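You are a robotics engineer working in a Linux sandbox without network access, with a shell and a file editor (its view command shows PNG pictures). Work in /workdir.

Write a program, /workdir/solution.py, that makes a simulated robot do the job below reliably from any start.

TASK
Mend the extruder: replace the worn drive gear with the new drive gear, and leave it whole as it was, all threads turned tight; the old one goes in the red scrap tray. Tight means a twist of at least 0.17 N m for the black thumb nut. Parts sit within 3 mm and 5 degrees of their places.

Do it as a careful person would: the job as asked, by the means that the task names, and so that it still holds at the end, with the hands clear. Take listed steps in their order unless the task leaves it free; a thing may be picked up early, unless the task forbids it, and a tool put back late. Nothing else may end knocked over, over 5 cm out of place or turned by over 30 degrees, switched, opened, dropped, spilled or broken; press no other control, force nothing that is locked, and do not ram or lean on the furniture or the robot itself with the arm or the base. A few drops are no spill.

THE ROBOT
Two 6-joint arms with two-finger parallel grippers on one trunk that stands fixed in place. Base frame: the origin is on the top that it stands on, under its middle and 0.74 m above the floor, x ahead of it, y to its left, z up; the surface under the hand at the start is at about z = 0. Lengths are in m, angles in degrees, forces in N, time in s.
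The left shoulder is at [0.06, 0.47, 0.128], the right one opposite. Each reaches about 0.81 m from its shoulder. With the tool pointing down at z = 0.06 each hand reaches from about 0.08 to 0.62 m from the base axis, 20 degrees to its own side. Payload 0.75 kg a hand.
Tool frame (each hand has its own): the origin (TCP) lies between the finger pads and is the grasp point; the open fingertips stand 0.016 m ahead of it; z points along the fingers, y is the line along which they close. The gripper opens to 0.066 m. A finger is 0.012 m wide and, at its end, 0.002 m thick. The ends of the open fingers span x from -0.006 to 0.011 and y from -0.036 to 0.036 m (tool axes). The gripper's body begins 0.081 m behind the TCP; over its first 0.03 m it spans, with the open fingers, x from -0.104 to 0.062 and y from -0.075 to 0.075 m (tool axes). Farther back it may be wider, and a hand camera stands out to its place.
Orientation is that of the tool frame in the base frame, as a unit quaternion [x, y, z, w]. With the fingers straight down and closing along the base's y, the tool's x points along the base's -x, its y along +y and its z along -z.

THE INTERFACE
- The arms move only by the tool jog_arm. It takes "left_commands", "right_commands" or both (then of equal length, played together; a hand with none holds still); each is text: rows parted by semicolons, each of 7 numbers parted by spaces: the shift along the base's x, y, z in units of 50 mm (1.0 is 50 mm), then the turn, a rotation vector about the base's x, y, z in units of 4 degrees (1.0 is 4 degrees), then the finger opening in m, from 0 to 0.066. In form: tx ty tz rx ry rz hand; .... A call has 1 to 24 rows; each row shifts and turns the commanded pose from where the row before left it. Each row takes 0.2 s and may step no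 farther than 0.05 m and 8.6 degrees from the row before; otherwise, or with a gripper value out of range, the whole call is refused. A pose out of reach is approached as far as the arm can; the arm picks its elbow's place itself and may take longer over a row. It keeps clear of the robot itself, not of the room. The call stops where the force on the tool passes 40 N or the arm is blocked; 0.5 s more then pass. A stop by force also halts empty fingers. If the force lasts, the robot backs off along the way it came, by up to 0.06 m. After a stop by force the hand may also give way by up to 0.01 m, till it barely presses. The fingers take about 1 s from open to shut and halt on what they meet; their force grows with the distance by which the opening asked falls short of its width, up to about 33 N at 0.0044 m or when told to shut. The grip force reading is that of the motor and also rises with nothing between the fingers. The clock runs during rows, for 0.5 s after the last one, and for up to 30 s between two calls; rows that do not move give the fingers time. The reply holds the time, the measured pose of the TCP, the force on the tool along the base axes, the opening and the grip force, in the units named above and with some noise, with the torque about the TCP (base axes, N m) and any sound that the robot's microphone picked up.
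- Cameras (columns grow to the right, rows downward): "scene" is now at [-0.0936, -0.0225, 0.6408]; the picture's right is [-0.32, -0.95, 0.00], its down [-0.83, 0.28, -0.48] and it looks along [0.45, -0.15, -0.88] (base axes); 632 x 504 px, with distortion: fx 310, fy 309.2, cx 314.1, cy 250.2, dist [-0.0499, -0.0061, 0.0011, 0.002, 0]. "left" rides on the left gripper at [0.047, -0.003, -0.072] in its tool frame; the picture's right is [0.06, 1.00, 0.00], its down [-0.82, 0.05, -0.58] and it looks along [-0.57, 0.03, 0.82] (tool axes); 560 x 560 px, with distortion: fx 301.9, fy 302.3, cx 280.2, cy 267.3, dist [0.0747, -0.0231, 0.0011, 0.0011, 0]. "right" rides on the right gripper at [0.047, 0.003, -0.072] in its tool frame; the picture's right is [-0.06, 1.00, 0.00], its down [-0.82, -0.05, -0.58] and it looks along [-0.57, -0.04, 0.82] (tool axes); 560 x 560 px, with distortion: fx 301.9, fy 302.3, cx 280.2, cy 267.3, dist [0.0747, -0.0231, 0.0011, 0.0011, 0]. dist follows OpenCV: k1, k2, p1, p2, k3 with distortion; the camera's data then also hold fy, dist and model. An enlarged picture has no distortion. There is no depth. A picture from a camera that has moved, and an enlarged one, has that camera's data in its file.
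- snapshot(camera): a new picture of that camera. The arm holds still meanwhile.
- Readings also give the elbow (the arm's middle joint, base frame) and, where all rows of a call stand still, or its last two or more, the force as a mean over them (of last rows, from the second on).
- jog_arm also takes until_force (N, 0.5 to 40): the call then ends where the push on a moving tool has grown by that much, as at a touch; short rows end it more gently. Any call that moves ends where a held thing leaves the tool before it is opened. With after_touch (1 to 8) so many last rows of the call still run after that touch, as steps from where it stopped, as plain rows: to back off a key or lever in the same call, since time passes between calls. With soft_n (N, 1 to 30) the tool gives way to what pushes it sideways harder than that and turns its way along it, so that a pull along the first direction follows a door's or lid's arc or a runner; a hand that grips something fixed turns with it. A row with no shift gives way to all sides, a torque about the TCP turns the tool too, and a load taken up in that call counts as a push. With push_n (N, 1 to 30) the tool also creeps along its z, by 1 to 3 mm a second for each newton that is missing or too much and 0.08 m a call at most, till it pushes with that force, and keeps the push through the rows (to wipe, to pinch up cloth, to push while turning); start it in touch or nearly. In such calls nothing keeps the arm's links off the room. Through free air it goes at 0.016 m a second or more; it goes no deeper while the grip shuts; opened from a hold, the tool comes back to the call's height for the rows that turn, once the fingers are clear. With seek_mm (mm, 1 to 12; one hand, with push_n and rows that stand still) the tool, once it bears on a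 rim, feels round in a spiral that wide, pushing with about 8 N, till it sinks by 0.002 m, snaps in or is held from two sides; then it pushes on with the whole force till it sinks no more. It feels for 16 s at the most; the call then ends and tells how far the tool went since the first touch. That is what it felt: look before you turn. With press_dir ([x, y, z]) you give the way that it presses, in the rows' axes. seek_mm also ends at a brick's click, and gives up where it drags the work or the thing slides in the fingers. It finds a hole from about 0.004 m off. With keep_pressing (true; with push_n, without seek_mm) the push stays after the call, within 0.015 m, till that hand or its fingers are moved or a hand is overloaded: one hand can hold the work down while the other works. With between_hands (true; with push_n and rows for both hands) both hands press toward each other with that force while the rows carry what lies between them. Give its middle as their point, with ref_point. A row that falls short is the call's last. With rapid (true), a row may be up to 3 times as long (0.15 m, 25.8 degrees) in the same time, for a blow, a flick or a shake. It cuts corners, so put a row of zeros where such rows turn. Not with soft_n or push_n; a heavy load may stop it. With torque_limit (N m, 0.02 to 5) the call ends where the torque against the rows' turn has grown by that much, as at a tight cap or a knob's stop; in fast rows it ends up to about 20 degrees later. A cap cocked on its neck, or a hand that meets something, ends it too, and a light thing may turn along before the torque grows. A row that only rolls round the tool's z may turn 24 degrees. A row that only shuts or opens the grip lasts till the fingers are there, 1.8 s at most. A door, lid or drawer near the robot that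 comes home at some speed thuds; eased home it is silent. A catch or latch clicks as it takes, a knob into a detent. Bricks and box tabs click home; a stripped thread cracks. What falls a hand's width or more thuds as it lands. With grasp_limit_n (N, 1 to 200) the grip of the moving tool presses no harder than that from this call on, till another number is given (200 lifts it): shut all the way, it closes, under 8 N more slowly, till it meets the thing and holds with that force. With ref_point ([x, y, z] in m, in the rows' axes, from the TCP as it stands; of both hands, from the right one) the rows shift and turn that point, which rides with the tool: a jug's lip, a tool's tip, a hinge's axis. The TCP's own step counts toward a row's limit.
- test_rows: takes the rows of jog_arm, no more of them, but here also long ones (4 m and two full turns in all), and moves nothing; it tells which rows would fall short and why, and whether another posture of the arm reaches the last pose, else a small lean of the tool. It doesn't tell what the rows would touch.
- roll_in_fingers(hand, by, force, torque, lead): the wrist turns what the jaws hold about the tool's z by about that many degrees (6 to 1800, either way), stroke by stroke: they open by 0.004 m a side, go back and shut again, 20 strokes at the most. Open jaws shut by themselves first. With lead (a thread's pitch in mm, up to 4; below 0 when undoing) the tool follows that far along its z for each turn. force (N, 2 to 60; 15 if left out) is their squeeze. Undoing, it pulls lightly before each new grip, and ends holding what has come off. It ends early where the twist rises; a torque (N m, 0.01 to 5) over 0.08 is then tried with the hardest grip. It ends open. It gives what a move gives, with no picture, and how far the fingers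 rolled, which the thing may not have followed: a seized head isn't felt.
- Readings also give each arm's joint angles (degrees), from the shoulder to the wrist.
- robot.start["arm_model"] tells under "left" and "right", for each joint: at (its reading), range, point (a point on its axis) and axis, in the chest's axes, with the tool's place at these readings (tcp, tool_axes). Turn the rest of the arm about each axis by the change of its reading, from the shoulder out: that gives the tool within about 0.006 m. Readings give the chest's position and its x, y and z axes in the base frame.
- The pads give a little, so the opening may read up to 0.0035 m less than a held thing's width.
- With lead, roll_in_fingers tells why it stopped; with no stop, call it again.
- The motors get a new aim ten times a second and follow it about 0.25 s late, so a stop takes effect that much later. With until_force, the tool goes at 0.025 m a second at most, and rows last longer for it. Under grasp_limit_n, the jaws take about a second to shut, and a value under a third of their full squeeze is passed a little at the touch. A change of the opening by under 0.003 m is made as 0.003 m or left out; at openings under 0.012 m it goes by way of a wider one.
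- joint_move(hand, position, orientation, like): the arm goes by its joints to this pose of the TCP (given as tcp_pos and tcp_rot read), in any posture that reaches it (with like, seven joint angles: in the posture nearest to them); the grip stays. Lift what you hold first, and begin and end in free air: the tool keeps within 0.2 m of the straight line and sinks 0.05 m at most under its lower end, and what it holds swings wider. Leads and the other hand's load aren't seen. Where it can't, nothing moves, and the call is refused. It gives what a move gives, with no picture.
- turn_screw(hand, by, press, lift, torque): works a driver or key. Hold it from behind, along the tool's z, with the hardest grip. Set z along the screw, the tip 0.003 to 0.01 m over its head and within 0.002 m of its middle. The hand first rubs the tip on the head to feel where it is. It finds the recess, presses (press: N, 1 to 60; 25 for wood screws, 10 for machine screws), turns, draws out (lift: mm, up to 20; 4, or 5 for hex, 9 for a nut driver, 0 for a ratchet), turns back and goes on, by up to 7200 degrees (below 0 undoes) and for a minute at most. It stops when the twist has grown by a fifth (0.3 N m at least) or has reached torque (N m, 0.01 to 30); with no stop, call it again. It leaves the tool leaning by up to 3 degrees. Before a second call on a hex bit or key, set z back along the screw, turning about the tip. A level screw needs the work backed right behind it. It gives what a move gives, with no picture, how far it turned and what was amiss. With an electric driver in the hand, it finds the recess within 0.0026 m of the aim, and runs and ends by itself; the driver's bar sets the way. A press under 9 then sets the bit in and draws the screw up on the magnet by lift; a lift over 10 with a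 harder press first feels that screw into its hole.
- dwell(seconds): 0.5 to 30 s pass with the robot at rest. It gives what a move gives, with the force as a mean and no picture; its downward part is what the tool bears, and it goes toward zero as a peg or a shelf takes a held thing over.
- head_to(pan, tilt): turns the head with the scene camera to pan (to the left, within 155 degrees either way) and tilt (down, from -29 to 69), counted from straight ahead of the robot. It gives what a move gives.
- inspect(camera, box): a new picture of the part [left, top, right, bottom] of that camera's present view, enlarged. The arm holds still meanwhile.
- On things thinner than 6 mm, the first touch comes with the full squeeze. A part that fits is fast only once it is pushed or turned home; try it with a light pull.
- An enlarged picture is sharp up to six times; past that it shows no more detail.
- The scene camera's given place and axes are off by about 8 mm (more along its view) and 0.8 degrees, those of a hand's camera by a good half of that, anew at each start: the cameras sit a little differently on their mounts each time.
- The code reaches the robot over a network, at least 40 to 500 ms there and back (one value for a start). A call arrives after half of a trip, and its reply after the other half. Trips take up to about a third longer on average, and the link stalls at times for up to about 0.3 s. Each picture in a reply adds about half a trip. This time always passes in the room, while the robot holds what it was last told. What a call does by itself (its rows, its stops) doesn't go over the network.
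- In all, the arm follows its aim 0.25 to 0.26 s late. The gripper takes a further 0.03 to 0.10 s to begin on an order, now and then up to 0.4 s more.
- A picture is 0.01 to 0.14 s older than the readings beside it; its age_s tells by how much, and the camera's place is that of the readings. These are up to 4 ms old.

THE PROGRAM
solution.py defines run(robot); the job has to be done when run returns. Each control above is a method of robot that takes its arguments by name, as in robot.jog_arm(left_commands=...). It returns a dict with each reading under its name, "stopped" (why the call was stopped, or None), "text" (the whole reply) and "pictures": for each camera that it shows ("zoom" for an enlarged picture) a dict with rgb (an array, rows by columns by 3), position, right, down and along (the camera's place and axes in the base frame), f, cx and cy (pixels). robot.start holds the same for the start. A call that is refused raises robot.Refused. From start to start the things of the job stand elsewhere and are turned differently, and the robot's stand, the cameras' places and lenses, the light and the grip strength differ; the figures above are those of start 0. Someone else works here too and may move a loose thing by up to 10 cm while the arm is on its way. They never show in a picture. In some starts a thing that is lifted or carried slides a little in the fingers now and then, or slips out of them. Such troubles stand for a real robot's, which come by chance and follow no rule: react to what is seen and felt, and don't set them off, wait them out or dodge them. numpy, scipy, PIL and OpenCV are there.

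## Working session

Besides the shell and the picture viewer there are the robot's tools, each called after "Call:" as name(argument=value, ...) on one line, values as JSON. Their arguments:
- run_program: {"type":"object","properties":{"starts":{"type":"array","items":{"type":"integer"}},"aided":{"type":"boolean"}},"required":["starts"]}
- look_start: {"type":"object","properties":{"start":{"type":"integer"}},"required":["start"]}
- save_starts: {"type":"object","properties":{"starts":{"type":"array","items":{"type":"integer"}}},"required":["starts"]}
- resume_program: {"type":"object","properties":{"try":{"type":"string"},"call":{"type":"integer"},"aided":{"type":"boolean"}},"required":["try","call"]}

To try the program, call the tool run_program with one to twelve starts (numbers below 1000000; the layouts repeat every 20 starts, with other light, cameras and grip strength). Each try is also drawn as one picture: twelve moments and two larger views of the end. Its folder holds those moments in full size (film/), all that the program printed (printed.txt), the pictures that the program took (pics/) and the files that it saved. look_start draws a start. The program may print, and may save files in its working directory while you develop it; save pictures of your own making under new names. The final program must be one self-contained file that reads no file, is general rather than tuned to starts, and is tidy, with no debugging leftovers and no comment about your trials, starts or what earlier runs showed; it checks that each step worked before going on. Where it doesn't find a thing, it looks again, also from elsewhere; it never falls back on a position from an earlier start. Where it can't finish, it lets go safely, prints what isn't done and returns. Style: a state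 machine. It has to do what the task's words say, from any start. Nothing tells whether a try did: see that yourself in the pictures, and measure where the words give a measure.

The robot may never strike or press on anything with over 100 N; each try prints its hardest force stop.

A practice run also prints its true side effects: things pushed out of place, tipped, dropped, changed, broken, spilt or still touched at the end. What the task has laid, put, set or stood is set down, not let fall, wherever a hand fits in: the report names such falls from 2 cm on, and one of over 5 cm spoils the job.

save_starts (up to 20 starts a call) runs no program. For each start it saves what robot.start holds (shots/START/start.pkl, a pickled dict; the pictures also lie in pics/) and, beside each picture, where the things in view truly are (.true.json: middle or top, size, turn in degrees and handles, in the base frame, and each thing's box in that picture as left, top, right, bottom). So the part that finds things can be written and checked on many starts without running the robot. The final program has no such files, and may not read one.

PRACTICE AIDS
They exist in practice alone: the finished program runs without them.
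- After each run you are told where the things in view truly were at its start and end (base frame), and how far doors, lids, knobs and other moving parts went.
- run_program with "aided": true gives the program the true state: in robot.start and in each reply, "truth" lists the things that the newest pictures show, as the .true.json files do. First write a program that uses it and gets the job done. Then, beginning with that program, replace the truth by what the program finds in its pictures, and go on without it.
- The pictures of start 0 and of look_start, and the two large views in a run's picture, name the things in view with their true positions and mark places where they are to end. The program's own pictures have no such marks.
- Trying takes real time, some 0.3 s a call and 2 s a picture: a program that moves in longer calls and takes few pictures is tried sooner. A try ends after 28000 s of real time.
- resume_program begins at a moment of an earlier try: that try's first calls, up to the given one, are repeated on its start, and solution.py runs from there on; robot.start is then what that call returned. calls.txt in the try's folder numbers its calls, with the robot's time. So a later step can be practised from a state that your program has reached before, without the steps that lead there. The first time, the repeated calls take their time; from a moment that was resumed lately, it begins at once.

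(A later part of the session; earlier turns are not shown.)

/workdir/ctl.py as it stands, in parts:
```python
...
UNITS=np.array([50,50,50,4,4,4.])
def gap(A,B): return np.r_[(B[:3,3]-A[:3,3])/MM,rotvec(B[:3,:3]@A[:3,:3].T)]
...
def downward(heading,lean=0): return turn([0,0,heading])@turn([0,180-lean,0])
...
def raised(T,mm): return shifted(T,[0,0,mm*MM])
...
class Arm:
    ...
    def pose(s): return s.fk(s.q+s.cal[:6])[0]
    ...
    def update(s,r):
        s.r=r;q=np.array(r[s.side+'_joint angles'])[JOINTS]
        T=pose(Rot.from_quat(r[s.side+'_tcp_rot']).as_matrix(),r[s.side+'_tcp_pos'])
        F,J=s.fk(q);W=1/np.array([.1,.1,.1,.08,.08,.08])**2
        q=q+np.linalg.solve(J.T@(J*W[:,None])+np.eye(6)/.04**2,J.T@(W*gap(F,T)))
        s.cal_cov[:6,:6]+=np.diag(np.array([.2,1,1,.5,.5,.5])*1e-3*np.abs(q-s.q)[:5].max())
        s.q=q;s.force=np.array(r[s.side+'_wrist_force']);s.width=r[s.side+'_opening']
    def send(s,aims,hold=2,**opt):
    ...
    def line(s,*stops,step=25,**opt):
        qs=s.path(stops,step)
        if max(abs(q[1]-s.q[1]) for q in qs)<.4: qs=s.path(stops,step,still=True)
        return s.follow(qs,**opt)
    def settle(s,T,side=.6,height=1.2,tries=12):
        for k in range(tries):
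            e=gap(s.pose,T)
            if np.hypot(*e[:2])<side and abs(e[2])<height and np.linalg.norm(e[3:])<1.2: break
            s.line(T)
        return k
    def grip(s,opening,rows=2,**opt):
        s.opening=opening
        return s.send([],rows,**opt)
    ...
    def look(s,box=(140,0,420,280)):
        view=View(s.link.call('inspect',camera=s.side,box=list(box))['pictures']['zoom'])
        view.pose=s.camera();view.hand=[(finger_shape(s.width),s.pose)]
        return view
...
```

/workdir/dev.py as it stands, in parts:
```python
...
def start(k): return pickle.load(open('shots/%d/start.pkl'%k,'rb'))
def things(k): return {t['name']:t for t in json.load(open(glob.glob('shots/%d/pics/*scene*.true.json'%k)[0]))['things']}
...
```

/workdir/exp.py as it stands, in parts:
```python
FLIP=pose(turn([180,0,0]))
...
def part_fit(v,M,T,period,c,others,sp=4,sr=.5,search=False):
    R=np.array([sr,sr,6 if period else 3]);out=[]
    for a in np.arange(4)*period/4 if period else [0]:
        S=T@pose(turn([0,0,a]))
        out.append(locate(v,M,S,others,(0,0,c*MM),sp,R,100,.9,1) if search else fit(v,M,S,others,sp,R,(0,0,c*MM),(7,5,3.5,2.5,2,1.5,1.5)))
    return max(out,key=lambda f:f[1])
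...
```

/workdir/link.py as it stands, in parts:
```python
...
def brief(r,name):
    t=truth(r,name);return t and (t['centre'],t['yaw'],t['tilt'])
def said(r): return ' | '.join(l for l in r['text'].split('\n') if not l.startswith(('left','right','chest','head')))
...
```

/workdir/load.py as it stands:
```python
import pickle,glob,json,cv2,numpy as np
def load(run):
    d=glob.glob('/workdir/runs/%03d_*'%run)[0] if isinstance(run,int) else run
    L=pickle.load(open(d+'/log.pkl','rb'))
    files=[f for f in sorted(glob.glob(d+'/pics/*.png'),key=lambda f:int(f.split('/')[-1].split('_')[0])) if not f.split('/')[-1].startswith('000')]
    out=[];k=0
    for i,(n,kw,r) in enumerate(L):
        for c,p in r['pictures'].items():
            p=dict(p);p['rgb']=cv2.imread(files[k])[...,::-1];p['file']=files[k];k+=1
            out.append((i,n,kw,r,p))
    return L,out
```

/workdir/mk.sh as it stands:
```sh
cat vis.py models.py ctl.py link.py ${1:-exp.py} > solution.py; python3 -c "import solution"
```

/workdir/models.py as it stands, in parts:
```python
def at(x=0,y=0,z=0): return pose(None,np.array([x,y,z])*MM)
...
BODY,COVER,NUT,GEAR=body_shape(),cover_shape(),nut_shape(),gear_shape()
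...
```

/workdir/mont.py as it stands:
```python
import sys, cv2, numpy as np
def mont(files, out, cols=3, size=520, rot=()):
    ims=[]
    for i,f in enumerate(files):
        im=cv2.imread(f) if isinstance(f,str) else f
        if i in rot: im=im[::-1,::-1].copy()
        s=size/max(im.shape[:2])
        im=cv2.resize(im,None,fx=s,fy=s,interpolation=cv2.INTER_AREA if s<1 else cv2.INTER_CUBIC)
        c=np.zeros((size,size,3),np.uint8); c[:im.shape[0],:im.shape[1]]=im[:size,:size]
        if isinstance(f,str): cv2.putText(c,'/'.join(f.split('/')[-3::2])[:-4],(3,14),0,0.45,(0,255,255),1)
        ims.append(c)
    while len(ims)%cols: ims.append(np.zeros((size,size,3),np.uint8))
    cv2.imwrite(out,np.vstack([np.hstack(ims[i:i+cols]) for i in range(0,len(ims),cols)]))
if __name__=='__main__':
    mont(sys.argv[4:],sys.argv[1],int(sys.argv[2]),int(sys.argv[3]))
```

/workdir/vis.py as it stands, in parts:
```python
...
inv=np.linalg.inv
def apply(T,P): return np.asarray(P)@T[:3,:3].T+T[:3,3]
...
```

Call:
resume_program(try="023_start1", call=386, aided=true)

```text
start 1: the program ran to its end; ended at 935 s after 115 calls; force stops 0; side effects: ex cover is still touched; ex nut is still touched; picture: runs/024_start1/film.png
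truly, at the start (base frame, m): extruder middle [0.238, 0.0, 0.051], turned -96.0 degrees; new drive gear middle [0.234, 0.17, 0.016], turned -86.0 degrees; extruder cover middle [0.238, 0.0, 0.084], turned -96.0 degrees; black thumb nut middle [0.236, -0.024, 0.096], turned -96.0 degrees; scrap top [0.24, -0.185, 0.004], turned -105.0 degrees; extruder leaflet middle [0.476, -0.073, 0.133], turned -90.0 degrees; red scrap tray middle [0.24, -0.185, 0.013], turned -105.0 degrees; blue parts tray middle [0.234, 0.17, 0.006], turned -86.0 degrees; teal refill coil middle [0.45, 0.42, 0.018], turned -172.0 degrees
truly, at the end (base frame, m): extruder middle [0.24, -0.002, 0.051], turned -100.0 degrees; extruder cover middle [0.24, -0.003, 0.084], turned -100.0 degrees; black thumb nut middle [0.236, -0.026, 0.096], turned 36.0 degrees; worn drive gear middle [0.237, -0.184, 0.014], turned -109.0 degrees; scrap top [0.24, -0.185, 0.004], turned -105.0 degrees; red scrap tray middle [0.24, -0.185, 0.013], turned -105.0 degrees; blue parts tray middle [0.234, 0.17, 0.006], turned -86.0 degrees; extruder leaflet middle [0.476, -0.073, 0.133], turned -90.0 degrees; teal refill coil middle [0.45, 0.42, 0.018], turned -172.0 degrees
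[66.91 27.88 73.69  1.48 83.61 30.39] [66.97 27.38 74.03  2.78 81.31 31.36] 0.023 [-0.16, 0.2, 0.25]
([0.236, -0.026, 0.096], 7.0, 0)
[0.23, 0.16, 0.15, 0.14, 0.17, 0.13, 0.13, 0.09]
[0.03, 0.07, 0.08, 0.05]
([0.236, -0.026, 0.096], 6.0, 0)
30.3 -0.16 ; 29.1 -0.16 ; 27.7 -0.2 ; 26.1 -0.17 ; 24.8 -0.23 ; 23.1 -0.14 ; 21.8 -0.2 ; 20.0 -0.12 14.0 -100.0 ; 18.6 -0.1 ; 17.1 -0.15 ; 15.2 -0.07 ; 13.8 -0.07 ; 12.2 -0.06 ; 10.7 -0.12 ; 9.1 -0.04 ; 7.6 -0.03 27.0 -100.0 ; 6.2 -0.08 ; 4.6 -0.05 ; 3.3 -0.06 ; 1.5 -0.04 ; 0.3 0.01 ; -1.6 -0.01 ; -2.4 -0.03 ; -4.3 -0.06 39.0 -100.0 ; 
-3.2 0.03 ; -1.7 0.04 ; -0.4 0.06 ; 1.2 0.03 ; 2.4 0.06 ; 3.9 0.01 ; 5.4 0.16 ; 6.9 0.14 28.0 -100.0 ; 8.3 0.23 ; 9.6 0.15 ; 11.4 0.18 ; 12.4 0.22 ; 14.1 0.25 ; 15.3 0.24 ; 16.9 0.26 ; 18.3 0.31 16.0 -100.0 ; 19.7 0.3 ; 21.1 0.37 ; 22.6 0.34 ; 23.9 0.35 ; 25.3 0.35 ; 26.8 0.4 ; 28.0 0.44 ; 29.7 0.43 6.0 -100.0 ; 30.9 0.48 ; 32.4 0.47 ; 33.9 0.48 ; 35.4 0.49 ; 36.7 0.58 ; 38.3 0.47 ; 39.5 0.6 ; 41.2 0.57 -2.0 -100.0 ; 
41.6 0.1 ; 40.7 -0.07 ; 39.3 -0.14 ; 38.0 -0.14 ; 36.7 -0.15 ; 35.6 -0.31 ; 34.1 -0.3 ; 32.9 -0.38 0.0 -100.0 ; 31.1 -0.32 ; 29.9 -0.39 ; 28.5 -0.37 ; 27.0 -0.4 ; 25.5 -0.42 ; 23.8 -0.3 ; 22.0 -0.34 ; 20.6 -0.29 11.0 -100.0 ; 19.1 -0.32 ; 17.1 -0.22 ; 16.1 -0.26 ; 14.2 -0.27 ; 12.7 -0.25 ; 11.2 -0.2 ; 9.8 -0.28 ; 8.0 -0.11 23.0 -100.0 ; 6.7 -0.14 ; 4.9 -0.14 ; 4.2 -0.26 ; 2.2 -0.14 ; 0.3 -0.1 ; -0.9 -0.14 ; -2.4 -0.14 ; -4.1 -0.09 36.0 -100.0 ;
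```

```bash
cd /workdir; cat > exp1.py <<'E'
RESUME=(23,412)
def main(K):
    A=K.arms['right'];A.update(K.robot.start);print(A.q,A.aim,A.width,K.robot.start['right_wrist_torque'])
    def sweep(d,n):
        for k in range(n):
            q=A.aim.copy();q[5]+=d
            r=A.send([q],2)
            s=''
            if k%8==7: A.look();s=(brief(K.last,'black thumb nut')[1],brief(K.last,'extruder')[1])
            print('%.1f'%A.q[5],r['right_wrist_torque'][2],*s,said(r)[9:100],end='; ')
        print()
    A.grip(.036,3);A.line(raised(A.pose,5))
    v=A.look((175,150,385,360));T,sc,_=part_fit(v,NUT,A.pose@at(-3,0,20)@FLIP,15,14,v.hand,8,search=True);print(sc,(inv(A.pose)@T)[:3,3]*1e3,brief(K.last,'black thumb nut'))
    G=pose(A.pose[:3,:3],apply(T,[0,0,.021]))@at(-2.5);A.settle(G);A.grip(0,1);A.look()
    sweep(-1.5,40)
    sweep(1.5,40)
E
cat job0.py exp1.py > exp.py; sh mk.sh
```

```text
(no output)
```

Call:
resume_program(try="023_start1", call=412, aided=true)

```text
start 1: the program ran to its end; ended at 963 s after 107 calls; force stops 0; side effects: ex nut is still touched; picture: runs/025_start1/film.png
truly, at the start (base frame, m): extruder middle [0.238, 0.0, 0.051], turned -96.0 degrees; new drive gear middle [0.234, 0.17, 0.016], turned -86.0 degrees; extruder cover middle [0.238, 0.0, 0.084], turned -96.0 degrees; black thumb nut middle [0.236, -0.024, 0.096], turned -96.0 degrees; scrap top [0.24, -0.185, 0.004], turned -105.0 degrees; extruder leaflet middle [0.476, -0.073, 0.133], turned -90.0 degrees; red scrap tray middle [0.24, -0.185, 0.013], turned -105.0 degrees; blue parts tray middle [0.234, 0.17, 0.006], turned -86.0 degrees; teal refill coil middle [0.45, 0.42, 0.018], turned -172.0 degrees
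truly, at the end (base frame, m): extruder middle [0.239, -0.001, 0.051], turned -102.0 degrees; extruder cover middle [0.239, -0.002, 0.084], turned -101.0 degrees; black thumb nut middle [0.235, -0.025, 0.096], turned -31.0 degrees; worn drive gear middle [0.237, -0.184, 0.014], turned -109.0 degrees; scrap top [0.24, -0.185, 0.004], turned -105.0 degrees; red scrap tray middle [0.24, -0.185, 0.013], turned -105.0 degrees; blue parts tray middle [0.234, 0.17, 0.006], turned -86.0 degrees; extruder leaflet middle [0.476, -0.073, 0.133], turned -90.0 degrees; teal refill coil middle [0.45, 0.42, 0.018], turned -172.0 degrees
[ 66.77  28.6   72.55   3.79  83.97 105.71] [ 66.97  27.38  74.03   2.78  81.31 107.36] 0.0223 [-0.28, -0.16, 0.17]
0.5451829075864189 [-1.48 -0.22 27.12] ([0.234, -0.024, 0.096], -41.0, 0)
105.6 -0.36 ; 104.7 -0.48 ; 103.1 -0.43 ; 101.8 -0.52 ; 100.3 -0.46 ; 98.7 -0.36 ; 97.2 -0.45 ; 95.6 -0.38 -36.0 -102.0 ; 94.2 -0.39 ; 92.5 -0.37 ; 91.1 -0.38 ; 89.4 -0.33 ; 87.9 -0.28 ; 86.6 -0.34 ; 84.6 -0.27 ; 83.0 -0.26 -33.0 -102.0 ; 81.9 -0.21 ; 80.4 -0.21 ; 78.8 -0.18 ; 77.1 -0.15 ; 75.8 -0.15 ; 73.9 -0.14 ; 72.5 -0.11 ; 70.9 -0.08 -32.0 -102.0 ; 69.4 -0.06 ; 67.8 -0.09 ; 66.5 -0.14 ; 65.6 -0.27 ; 64.3 -0.26 ; 62.9 -0.33 ; 61.3 -0.36 ; 60.0 -0.48 -30.0 -102.0 ; 58.4 -0.41 ; 57.3 -0.45 ; 55.7 -0.39 ; 54.3 -0.46 ; 52.7 -0.41 ; 51.2 -0.45 ; 49.5 -0.34 ; 48.2 -0.4 -25.0 -102.0 ; 
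48.0 -0.05 ; 48.9 0.11 ; 50.3 0.15 ; 51.8 0.08 ; 53.4 0.05 ; 55.2 0.05 ; 56.5 0.04 ; 57.7 0.2 -25.0 -102.0 ; 59.1 0.21 ; 60.0 0.32 ; 61.4 0.4 ; 62.5 0.5 ; 64.2 0.41 ; 65.3 0.59 ; 66.8 0.54 ; 68.4 0.49 -28.0 -102.0 ; 70.2 0.4 ; 71.3 0.43 ; 73.3 0.35 ; 74.6 0.39 ; 76.3 0.35 ; 77.6 0.36 ; 79.3 0.31 ; 80.9 0.25 -30.0 -102.0 ; 82.8 0.15 ; 84.5 0.07 ; 86.1 0.13 ; 87.6 0.1 ; 89.1 0.14 ; 90.9 0.08 ; 92.0 0.11 ; 93.4 0.17 -30.0 -102.0 ; 94.6 0.21 ; 96.1 0.24 ; 97.3 0.3 ; 98.6 0.32 ; 100.3 0.34 ; 102.6 0.12 ; 103.5 0.27 ; 104.8 0.32 -31.0 -102.0 ;
```

```bash
cd /workdir; python3 - <<'E'
import pickle
for run in ('018_start1','019_start1','020_start1'):
    L=pickle.load(open('runs/%s/log.pkl'%run,'rb'))
    for i,(n,kw,r) in enumerate(L):
        for t in r.get('truth',[]):
            if 'gear' in t['name'] and n=='inspect': print(run,i,t['name'],t['centre'],t['yaw'],t['tilt'])
E
ls runs/019_start1/pics | head -20
```

```text
018_start1 4 new drive gear [0.234, 0.17, 0.016] -86.0 0
018_start1 4 worn drive gear [0.238, 0.0, 0.068] -96.0 0
018_start1 6 new drive gear [0.234, 0.17, 0.016] -86.0 0
018_start1 6 worn drive gear [0.238, 0.0, 0.068] -96.0 0
018_start1 13 new drive gear [0.234, 0.17, 0.016] -86.0 0
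018_start1 13 worn drive gear [0.239, 0.002, 0.127] -96.0 0
018_start1 15 new drive gear [0.234, 0.17, 0.016] -86.0 0
018_start1 15 worn drive gear [0.237, -0.184, 0.078] -108.0 0
018_start1 19 new drive gear [0.234, 0.17, 0.016] -86.0 0
018_start1 19 worn drive gear [0.237, -0.184, 0.014] -109.0 0
018_start1 21 new drive gear [0.234, 0.17, 0.016] -86.0 0
018_start1 21 worn drive gear [0.237, -0.184, 0.014] -109.0 0
018_start1 23 new drive gear [0.234, 0.17, 0.016] -86.0 0
018_start1 25 new drive gear [0.234, 0.17, 0.016] -86.0 0
018_start1 27 new drive gear [0.234, 0.17, 0.016] -86.0 0
018_start1 30 new drive gear [0.234, 0.17, 0.016] -86.0 0
018_start1 33 new drive gear [0.234, 0.17, 0.016] -86.0 0
018_start1 35 new drive gear [0.234, 0.17, 0.016] -86.0 0
018_start1 37 new drive gear [0.234, 0.17, 0.016] -86.0 0
018_start1 40 new drive gear [0.234, 0.17, 0.016] -86.0 0
018_start1 42 new drive gear [0.234, 0.17, 0.016] -86.0 0
019_start1 1 new drive gear [0.234, 0.17, 0.016] -86.0 0
019_start1 1 worn drive gear [0.237, -0.184, 0.014] -109.0 0
019_start1 6 new drive gear [0.234, 0.17, 0.016] -86.0 0
019_start1 6 worn drive gear [0.237, -0.184, 0.014] -109.0 0
019_start1 9 new drive gear [0.234, 0.17, 0.044] -86.0 1
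019_start1 9 worn drive gear [0.237, -0.184, 0.014] -109.0 0
019_start1 12 new drive gear [0.239, 0.001, 0.128] -87.0 1
019_start1 12 worn drive gear [0.237, -0.184, 0.014] -109.0 0
019_start1 14 new drive gear [0.238, 0.001, 0.107] -87.0 1
019_start1 14 worn drive gear [0.237, -0.184, 0.014] -109.0 0
019_start1 15 new drive gear [0.238, 0.001, 0.107] -87.0 1
019_start1 15 worn drive gear [0.237, -0.184, 0.014] -109.0 0
019_start1 32 new drive gear [0.238, 0.0, 0.073] -96.0 1
019_start1 32 worn drive gear [0.237, -0.184, 0.014] -109.0 0
019_start1 35 new drive gear [0.238, 0.0, 0.068] -96.0 0
019_start1 35 worn drive gear [0.237, -0.184, 0.014] -109.0 0
019_start1 39 new drive gear [0.238, 0.0, 0.068] -96.0 0
019_start1 39 worn drive gear [0.237, -0.184, 0.014] -109.0 0
019_start1 42 new drive gear [0.238, 0.0, 0.068] -96.0 0
019_start1 42 worn drive gear [0.237, -0.184, 0.014] -109.0 0
019_start1 45 new drive gear [0.238, 0.0, 0.068] -96.0 0
019_start1 45 worn drive gear [0.237, -0.184, 0.014] -109.0 0
019_start1 48 new drive gear [0.238, 0.0, 0.068] -96.0 0
019_start1 48 worn drive gear [0.237, -0.184, 0.014] -109.0 0
019_start1 50 new drive gear [0.238, 0.0, 0.068] -96.0 0
019_start1 50 worn drive gear [0.237, -0.184, 0.014] -109.0 0
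019_start1 51 new drive gear [0.238, 0.0, 0.068] -96.0 0
019_start1 51 worn drive gear [0.237, -0.184, 0.014] -109.0 0
019_start1 58 new drive gear [0.238, 0.0, 0.068] -96.0 0
019_start1 58 worn drive gear [0.237, -0.184, 0.014] -109.0 0
019_start1 61 new drive gear [0.238, 0.0, 0.068] -96.0 0
019_start1 61 worn drive gear [0.237, -0.184, 0.014] -109.0 0
019_start1 64 new drive gear [0.238, 0.0, 0.068] -96.0 0
019_start1 64 worn drive gear [0.237, -0.184, 0.014] -109.0 0
019_start1 66 new drive gear [0.238, 0.0, 0.068] -96.0 0
019_start1 66 worn drive gear [0.237, -0.184, 0.014] -109.0 0
019_start1 69 new drive gear [0.238, 0.0, 0.068] -96.0 0
019_start1 69 worn drive gear [0.237, -0.184, 0.014] -109.0 0
019_start1 72 new drive gear [0.238, 0.0, 0.068] -96.0 0
019_start1 72 worn drive gear [0.237, -0.184, 0.014] -109.0 0
019_start1 74 new drive gear [0.238, 0.0, 0.068] -96.0 0
019_start1 74 worn drive gear [0.237, -0.184, 0.014] -109.0 0
019_start1 75 new drive gear [0.238, 0.0, 0.068] -96.0 0
019_start1 75 worn drive gear [0.237, -0.184, 0.014] -109.0 0
019_start1 82 new drive gear [0.238, 0.0, 0.068] -96.0 0
019_start1 82 worn drive gear [0.237, -0.184, 0.014] -109.0 0
020_start1 0 new drive gear [0.238, 0.002, 0.103] -87.0 1
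020_start1 0 worn drive gear [0.237, -0.184, 0.014] -109.0 0
020_start1 1 new drive gear [0.238, 0.002, 0.103] -87.0 1
020_start1 1 worn drive gear [0.237, -0.184, 0.014] -109.0 0
020_start1 330 new drive gear [0.238, 0.001, 0.104] -94.0 0
020_start1 330 worn drive gear [0.237, -0.184, 0.014] -109.0 0
238_zoom.json
238_zoom.png
240_zoom.json
240_zoom.png
246_zoom.json
246_zoom.png
249_zoom.json
249_zoom.png
252_zoom.json
252_zoom.png
254_zoom.json
254_zoom.png
255_zoom.json
255_zoom.png
273_zoom.json
273_zoom.png
276_zoom.json
276_zoom.png
281_zoom.json
281_zoom.png
```

```bash
cd /workdir; ls runs/018_start1/pics runs/017_start1/pics | grep png | tr '\n' ' '; python3 - <<'E'
import cv2,glob
from mont import mont
fs=sorted(glob.glob('runs/018_start1/pics/*zoom.png'))
f2=sorted(glob.glob('runs/019_start1/pics/*zoom.png'))
mont(f2[:3]+f2[3:6]+fs[:6],'tmp/m.png',4,400)
E
```

```text
132_zoom.png 134_zoom.png 135_zoom.png 138_zoom.png 142_zoom.png 144_zoom.png 147_zoom.png 155_zoom.png 157_zoom.png 162_zoom.png 163_zoom.png 166_zoom.png 170_zoom.png 173_zoom.png 176_zoom.png 178_zoom.png 180_zoom.png 182_zoom.png 184_zoom.png 186_zoom.png 189_zoom.png 190_zoom.png 196_zoom.png 198_zoom.png 205_zoom.png 208_zoom.png 212_zoom.png 214_zoom.png 216_zoom.png 218_zoom.png 221_zoom.png 224_zoom.png 227_zoom.png 229_zoom.png 232_zoom.png 235_zoom.png 237_zoom.png 
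```

View /workdir/tmp/m.png

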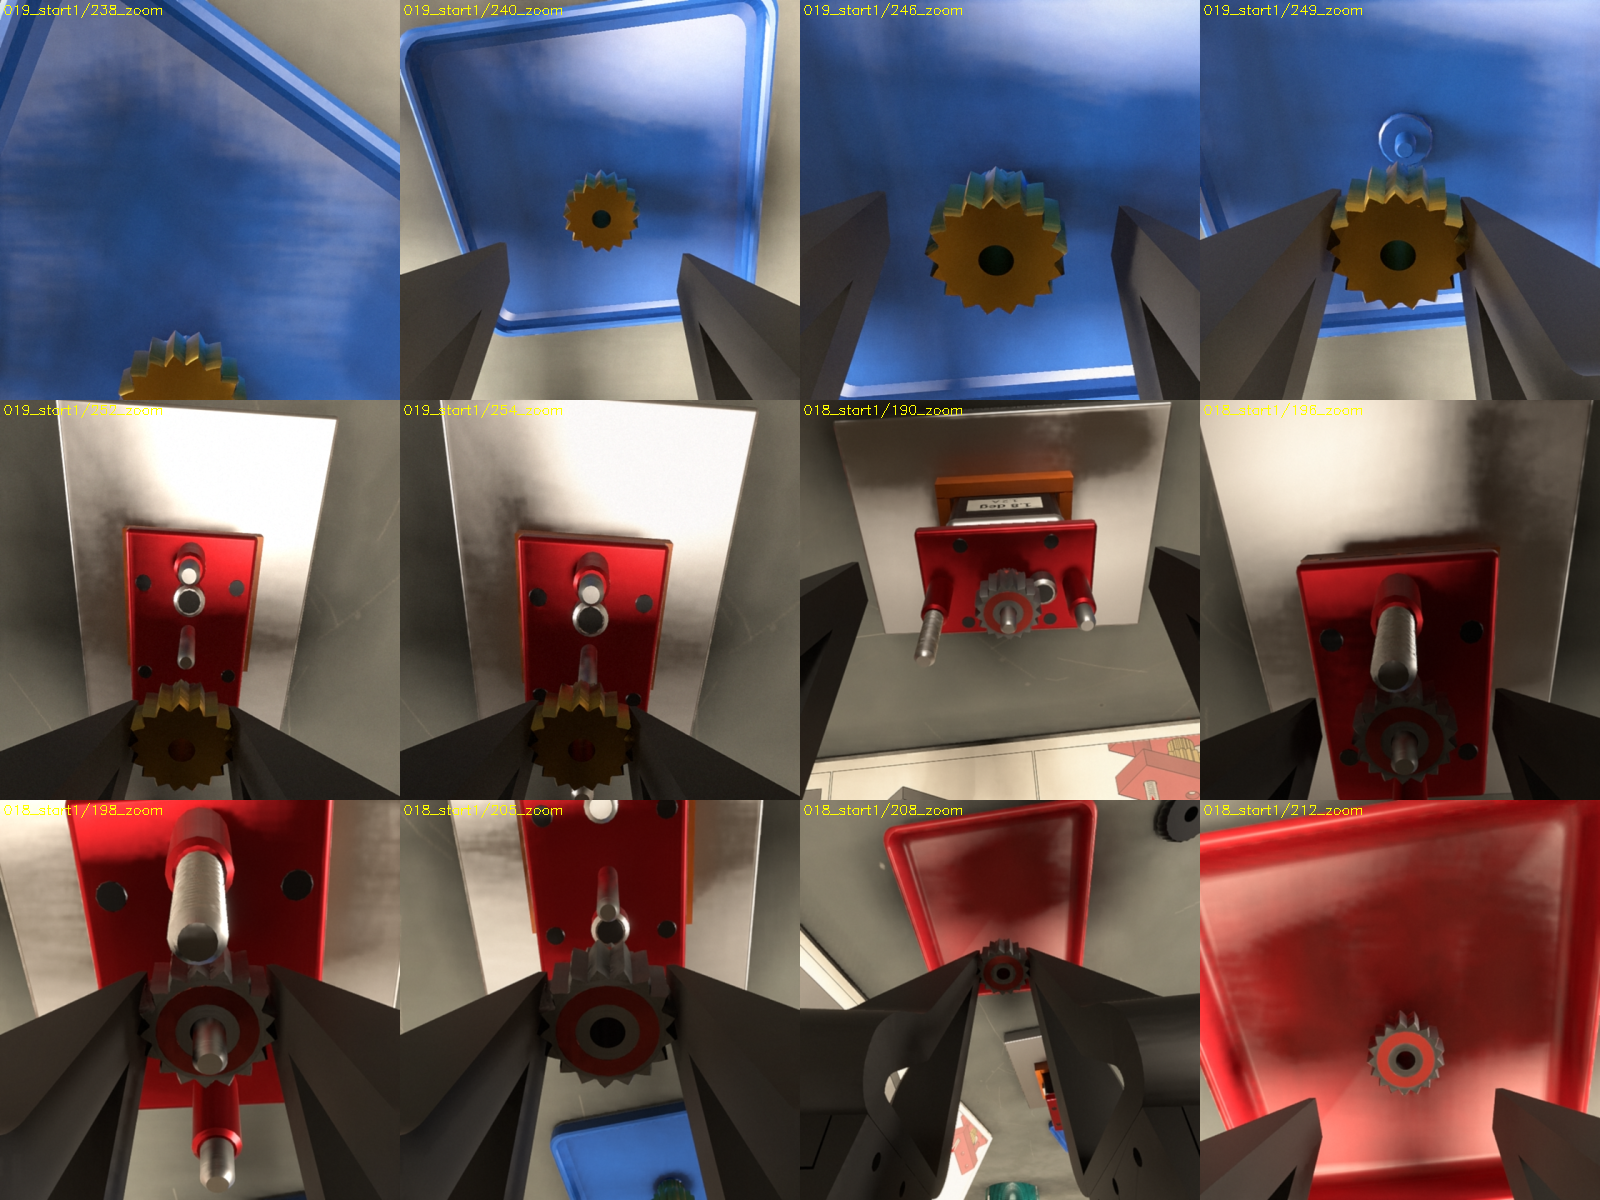

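```bash
cd /workdir; python3 - <<'E'
exec(open('dev.py').read())
ims=[]
for k in range(20):
    p=start(k)['pictures']['scene'];ims.append(cv2.resize(p['rgb'][...,::-1],None,fx=.62,fy=.62,interpolation=cv2.INTER_AREA))
    t=things(k);e=t['extruder'];l=t['extruder leaflet']
    print(k,np.round(p['position'],2),start(k)['head pan, tilt'],'E',e['centre'][:2],e['yaw'],'blue',t['blue parts tray']['centre'][:2],'red',t['red scrap tray']['centre'][:2],'leaf',l['centre'][:2],l['yaw'],'coil',t.get('teal refill coil',{}).get('centre'))
cv2.imwrite('tmp/m.png',np.vstack([np.hstack(ims[i:i+4]) for i in range(0,20,4)]))
m=start(0)['arm_model'];print(m['left']['range'],m['right']['range'],m['left']['point'],m['left']['axis'])
E
```

```text
0 [-0.09 -0.02  0.64] [-18.7, 61.4] E [0.32, 0.005] -112.0 blue [0.305, 0.196] red [0.274, -0.19] leaf [0.529, 0.02] -91.0 coil [0.5, 0.42, 0.018]
1 [-0.09 -0.01  0.64] [-9.9, 59.9] E [0.238, 0.0] -96.0 blue [0.234, 0.17] red [0.24, -0.185] leaf [0.476, -0.073] -90.0 coil [0.45, 0.42, 0.018]
2 [-0.08 -0.02  0.65] [-11.1, 52.0] E [0.366, -0.007] -63.0 blue [0.348, 0.146] red [0.319, -0.178] leaf [0.581, -0.024] -93.0 coil [0.55, 0.42, 0.018]
3 [-0.09 -0.02  0.64] [-12.3, 60.3] E [0.206, 0.026] -148.0 blue [0.25, 0.196] red [0.224, -0.176] leaf [0.458, -0.099] -88.0 coil [0.45, 0.42, 0.018]
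4 [-0.08  0.01  0.65] [4.1, 53.0] E [0.289, 0.04] -96.0 blue [0.231, 0.191] red [0.221, -0.168] leaf [0.483, -0.015] -83.0 coil [0.45, 0.42, 0.018]
5 [-0.08 -0.    0.65] [-0.7, 57.6] E [0.281, 0.001] -47.0 blue [0.273, 0.191] red [0.289, -0.216] leaf [0.539, -0.108] -94.0 coil None
6 [-0.09  0.01  0.64] [11.4, 59.3] E [0.259, 0.061] -62.0 blue [0.302, 0.235] red [0.276, -0.123] leaf [0.513, 0.001] -90.0 coil [0.5, 0.47, 0.018]
7 [-0.09 -0.    0.64] [-3.5, 58.3] E [0.286, -0.042] -124.0 blue [0.299, 0.194] red [0.275, -0.232] leaf [0.527, -0.075] -86.0 coil [0.5, 0.37, 0.018]
8 [-0.09 -0.    0.64] [-3.1, 60.4] E [0.309, -0.068] -118.0 blue [0.282, 0.184] red [0.294, -0.224] leaf [0.531, -0.121] -91.0 coil [0.5, 0.37, 0.018]
9 [-0.1   0.    0.64] [4.5, 66.4] E [0.144, 0.003] -136.0 blue [0.223, 0.226] red [0.229, -0.192] leaf [0.482, 0.056] -93.0 coil [0.45, 0.42, 0.018]
10 [-0.09 -0.02  0.64] [-13.3, 59.3] E [0.266, -0.017] -138.0 blue [0.288, 0.181] red [0.279, -0.228] leaf [0.525, -0.133] -84.0 coil [0.5, 0.37, 0.018]
11 [-0.1   0.    0.63] [3.8, 67.6] E [0.289, 0.093] -81.0 blue [0.255, 0.25] red [0.219, -0.136] leaf [0.487, 0.078] -85.0 coil [0.45, 0.47, 0.018]
12 [-0.09 -0.02  0.64] [-12.7, 59.2] E [0.168, 0.061] -131.0 blue [0.229, 0.224] red [0.222, -0.182] leaf [0.457, 0.062] -77.0 coil [0.45, 0.42, 0.018]
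13 [-0.09 -0.02  0.65] [-14.0, 58.0] E [0.332, -0.001] -99.0 blue [0.29, 0.155] red [0.284, -0.205] leaf [0.536, 0.04] -85.0 coil [0.5, 0.42, 0.018]
14 [-0.1  -0.01  0.63] [-9.5, 68.8] E [0.18, 0.017] -74.0 blue [0.219, 0.234] red [0.229, -0.194] leaf [0.454, 0.067] -77.0 coil [0.45, 0.42, 0.018]
15 [-0.09 -0.    0.64] [-3.3, 58.4] E [0.241, -0.02] -138.0 blue [0.28, 0.188] red [0.291, -0.236] leaf [0.52, 0.007] -85.0 coil [0.5, 0.37, 0.018]
16 [-0.07  0.    0.66] [2.5, 48.0] E [0.358, -0.068] -103.0 blue [0.355, 0.182] red [0.353, -0.242] leaf [0.561, 0.005] -88.0 coil [0.55, 0.37, 0.018]
17 [-0.09 -0.01  0.64] [-11.5, 62.6] E [0.241, 0.015] -57.0 blue [0.224, 0.215] red [0.225, -0.201] leaf [0.48, 0.096] -86.0 coil [0.45, 0.42, 0.018]
18 [-0.1  -0.01  0.63] [-9.3, 68.8] E [0.24, -0.01] -131.0 blue [0.238, 0.181] red [0.251, -0.181] leaf [0.473, -0.096] -78.0 coil [0.45, 0.42, 0.018]
19 [-0.08 -0.02  0.65] [-13.9, 54.4] E [0.172, 0.021] -98.0 blue [0.254, 0.217] red [0.227, -0.196] leaf [0.487, -0.056] -87.0 coil [0.45, 0.42, 0.018]
[[-175.0, 175.0], [-104.0, 70.0], [0.0, 0.0], [2.0, 178.0], [-175.0, 175.0], [-105.0, 126.0], [-175.0, 175.0]] [[-175.0, 175.0], [-104.0, 70.0], [0.0, 0.0], [2.0, 178.0], [-175.0, 175.0], [-105.0, 126.0], [-175.0, 175.0]] [[0.06, 0.47, -0.048], [0.06, 0.47, 0.0], [0.06, 0.47, 0.0], [0.122, 0.3961, 0.2903], [0.2484, 0.2453, 0.3263], [0.3116, 0.17, 0.3444], [0.3109, 0.1709, 0.2396]] [[0.0, 0.0, -1.0], [0.7662, 0.6426, 0.0], [0.0, 0.0, 0.0], [0.7662, 0.6426, 0.0], [-0.6321, 0.7536, -0.1803], [0.7662, 0.6426, 0.0], [0.0073, -0.0087, 0.9999]]
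```

View /workdir/tmp/m.png

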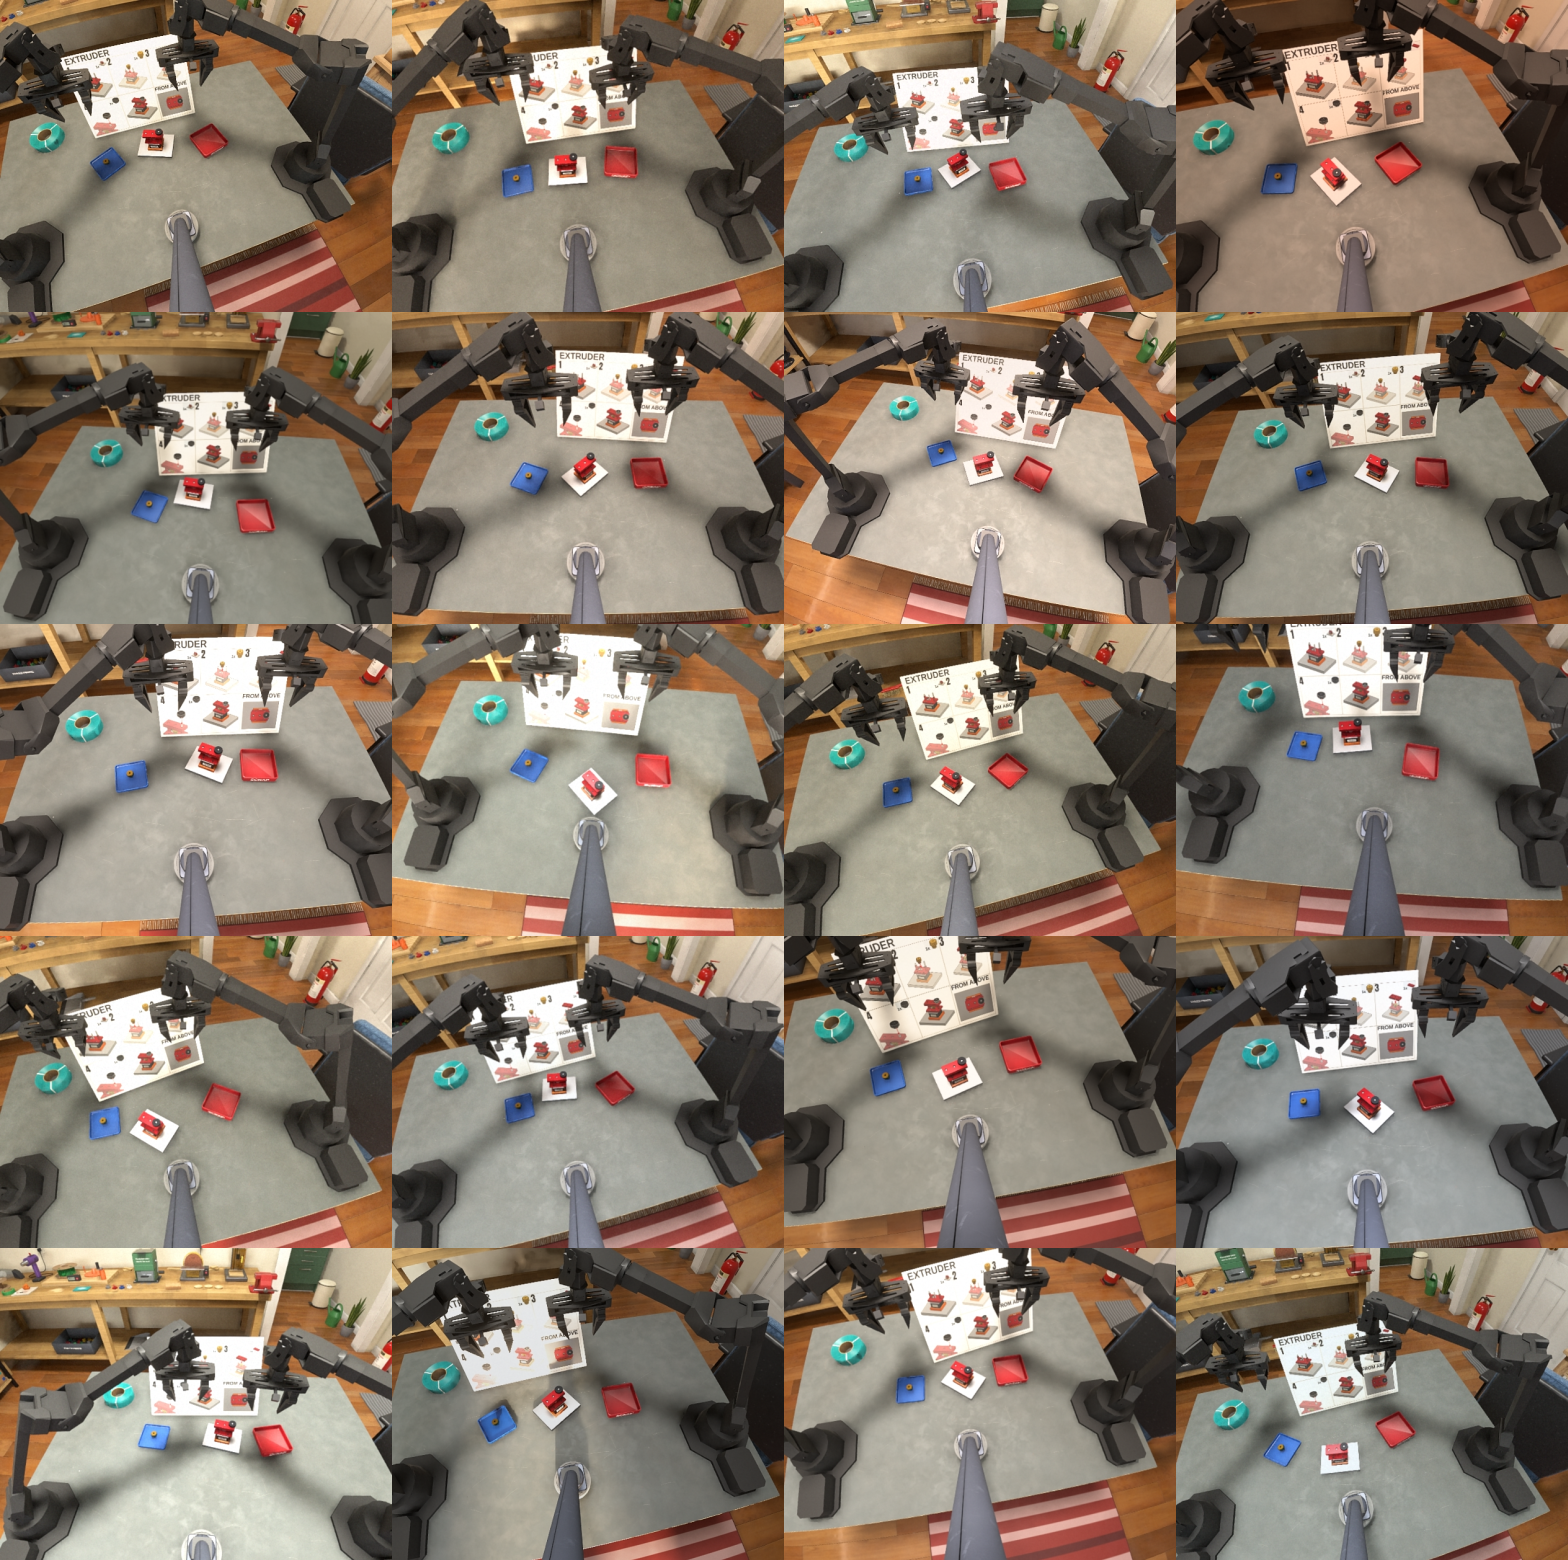

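```bash
cd /workdir; cat > exp1.py <<'E'
def main(K):
    A=K.arms['right']
    def test(Ts):
        rows=[];T=A.cmd
        for N in Ts: rows.append(gap(T,N)/UNITS);T=N
        r=K.robot.test_rows(right_commands=';'.join(' '.join('%.4f'%v for v in(*row,0.036)) for row in rows))
        return r['text']
    for h in(0,45,90,135,180):
        Ts=[pose(downward(h/2),[.24,-.05,.2]),pose(downward(h),[.22,-.02,.11])]+[pose(downward(h),[x,-.02,.11]) for x in np.arange(.19,.08,-.01)]
        print(h,test(Ts)[:520])
E
cat job0.py exp1.py > exp.py; sh mk.sh
```

```text
(no output)
```

Call:
run_program(starts=[9], aided=true)

```text
start 9: the program ran to its end; ended at 1 s after 5 calls; force stops 0; side effects: none; picture: runs/026_start9/film.png
truly, at the start (base frame, m): extruder middle [0.144, 0.003, 0.051], turned -136.0 degrees; new drive gear middle [0.223, 0.226, 0.016], turned -112.0 degrees; extruder cover middle [0.144, 0.003, 0.084], turned -136.0 degrees; black thumb nut middle [0.127, -0.013, 0.096], turned -136.0 degrees; scrap top [0.229, -0.192, 0.004], turned -90.0 degrees; extruder leaflet middle [0.482, 0.056, 0.133], turned -93.0 degrees; blue parts tray middle [0.223, 0.226, 0.006], turned -112.0 degrees; red scrap tray middle [0.229, -0.192, 0.013], turned -90.0 degrees; teal refill coil middle [0.45, 0.42, 0.018], turned -172.0 degrees
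truly, at the end (base frame, m): extruder middle [0.144, 0.003, 0.051], turned -136.0 degrees; new drive gear middle [0.223, 0.226, 0.016], turned -112.0 degrees; extruder cover middle [0.144, 0.003, 0.084], turned -136.0 degrees; black thumb nut middle [0.127, -0.013, 0.096], turned -136.0 degrees; scrap top [0.229, -0.192, 0.004], turned -90.0 degrees; extruder leaflet middle [0.482, 0.056, 0.133], turned -93.0 degrees; blue parts tray middle [0.223, 0.226, 0.006], turned -112.0 degrees; red scrap tray middle [0.229, -0.192, 0.013], turned -90.0 degrees; teal refill coil middle [0.45, 0.42, 0.018], turned -172.0 degrees
0 every row is in reach
45 every row is in reach
90 every row is in reach
135 every row is in reach
180 every row is in reach
```

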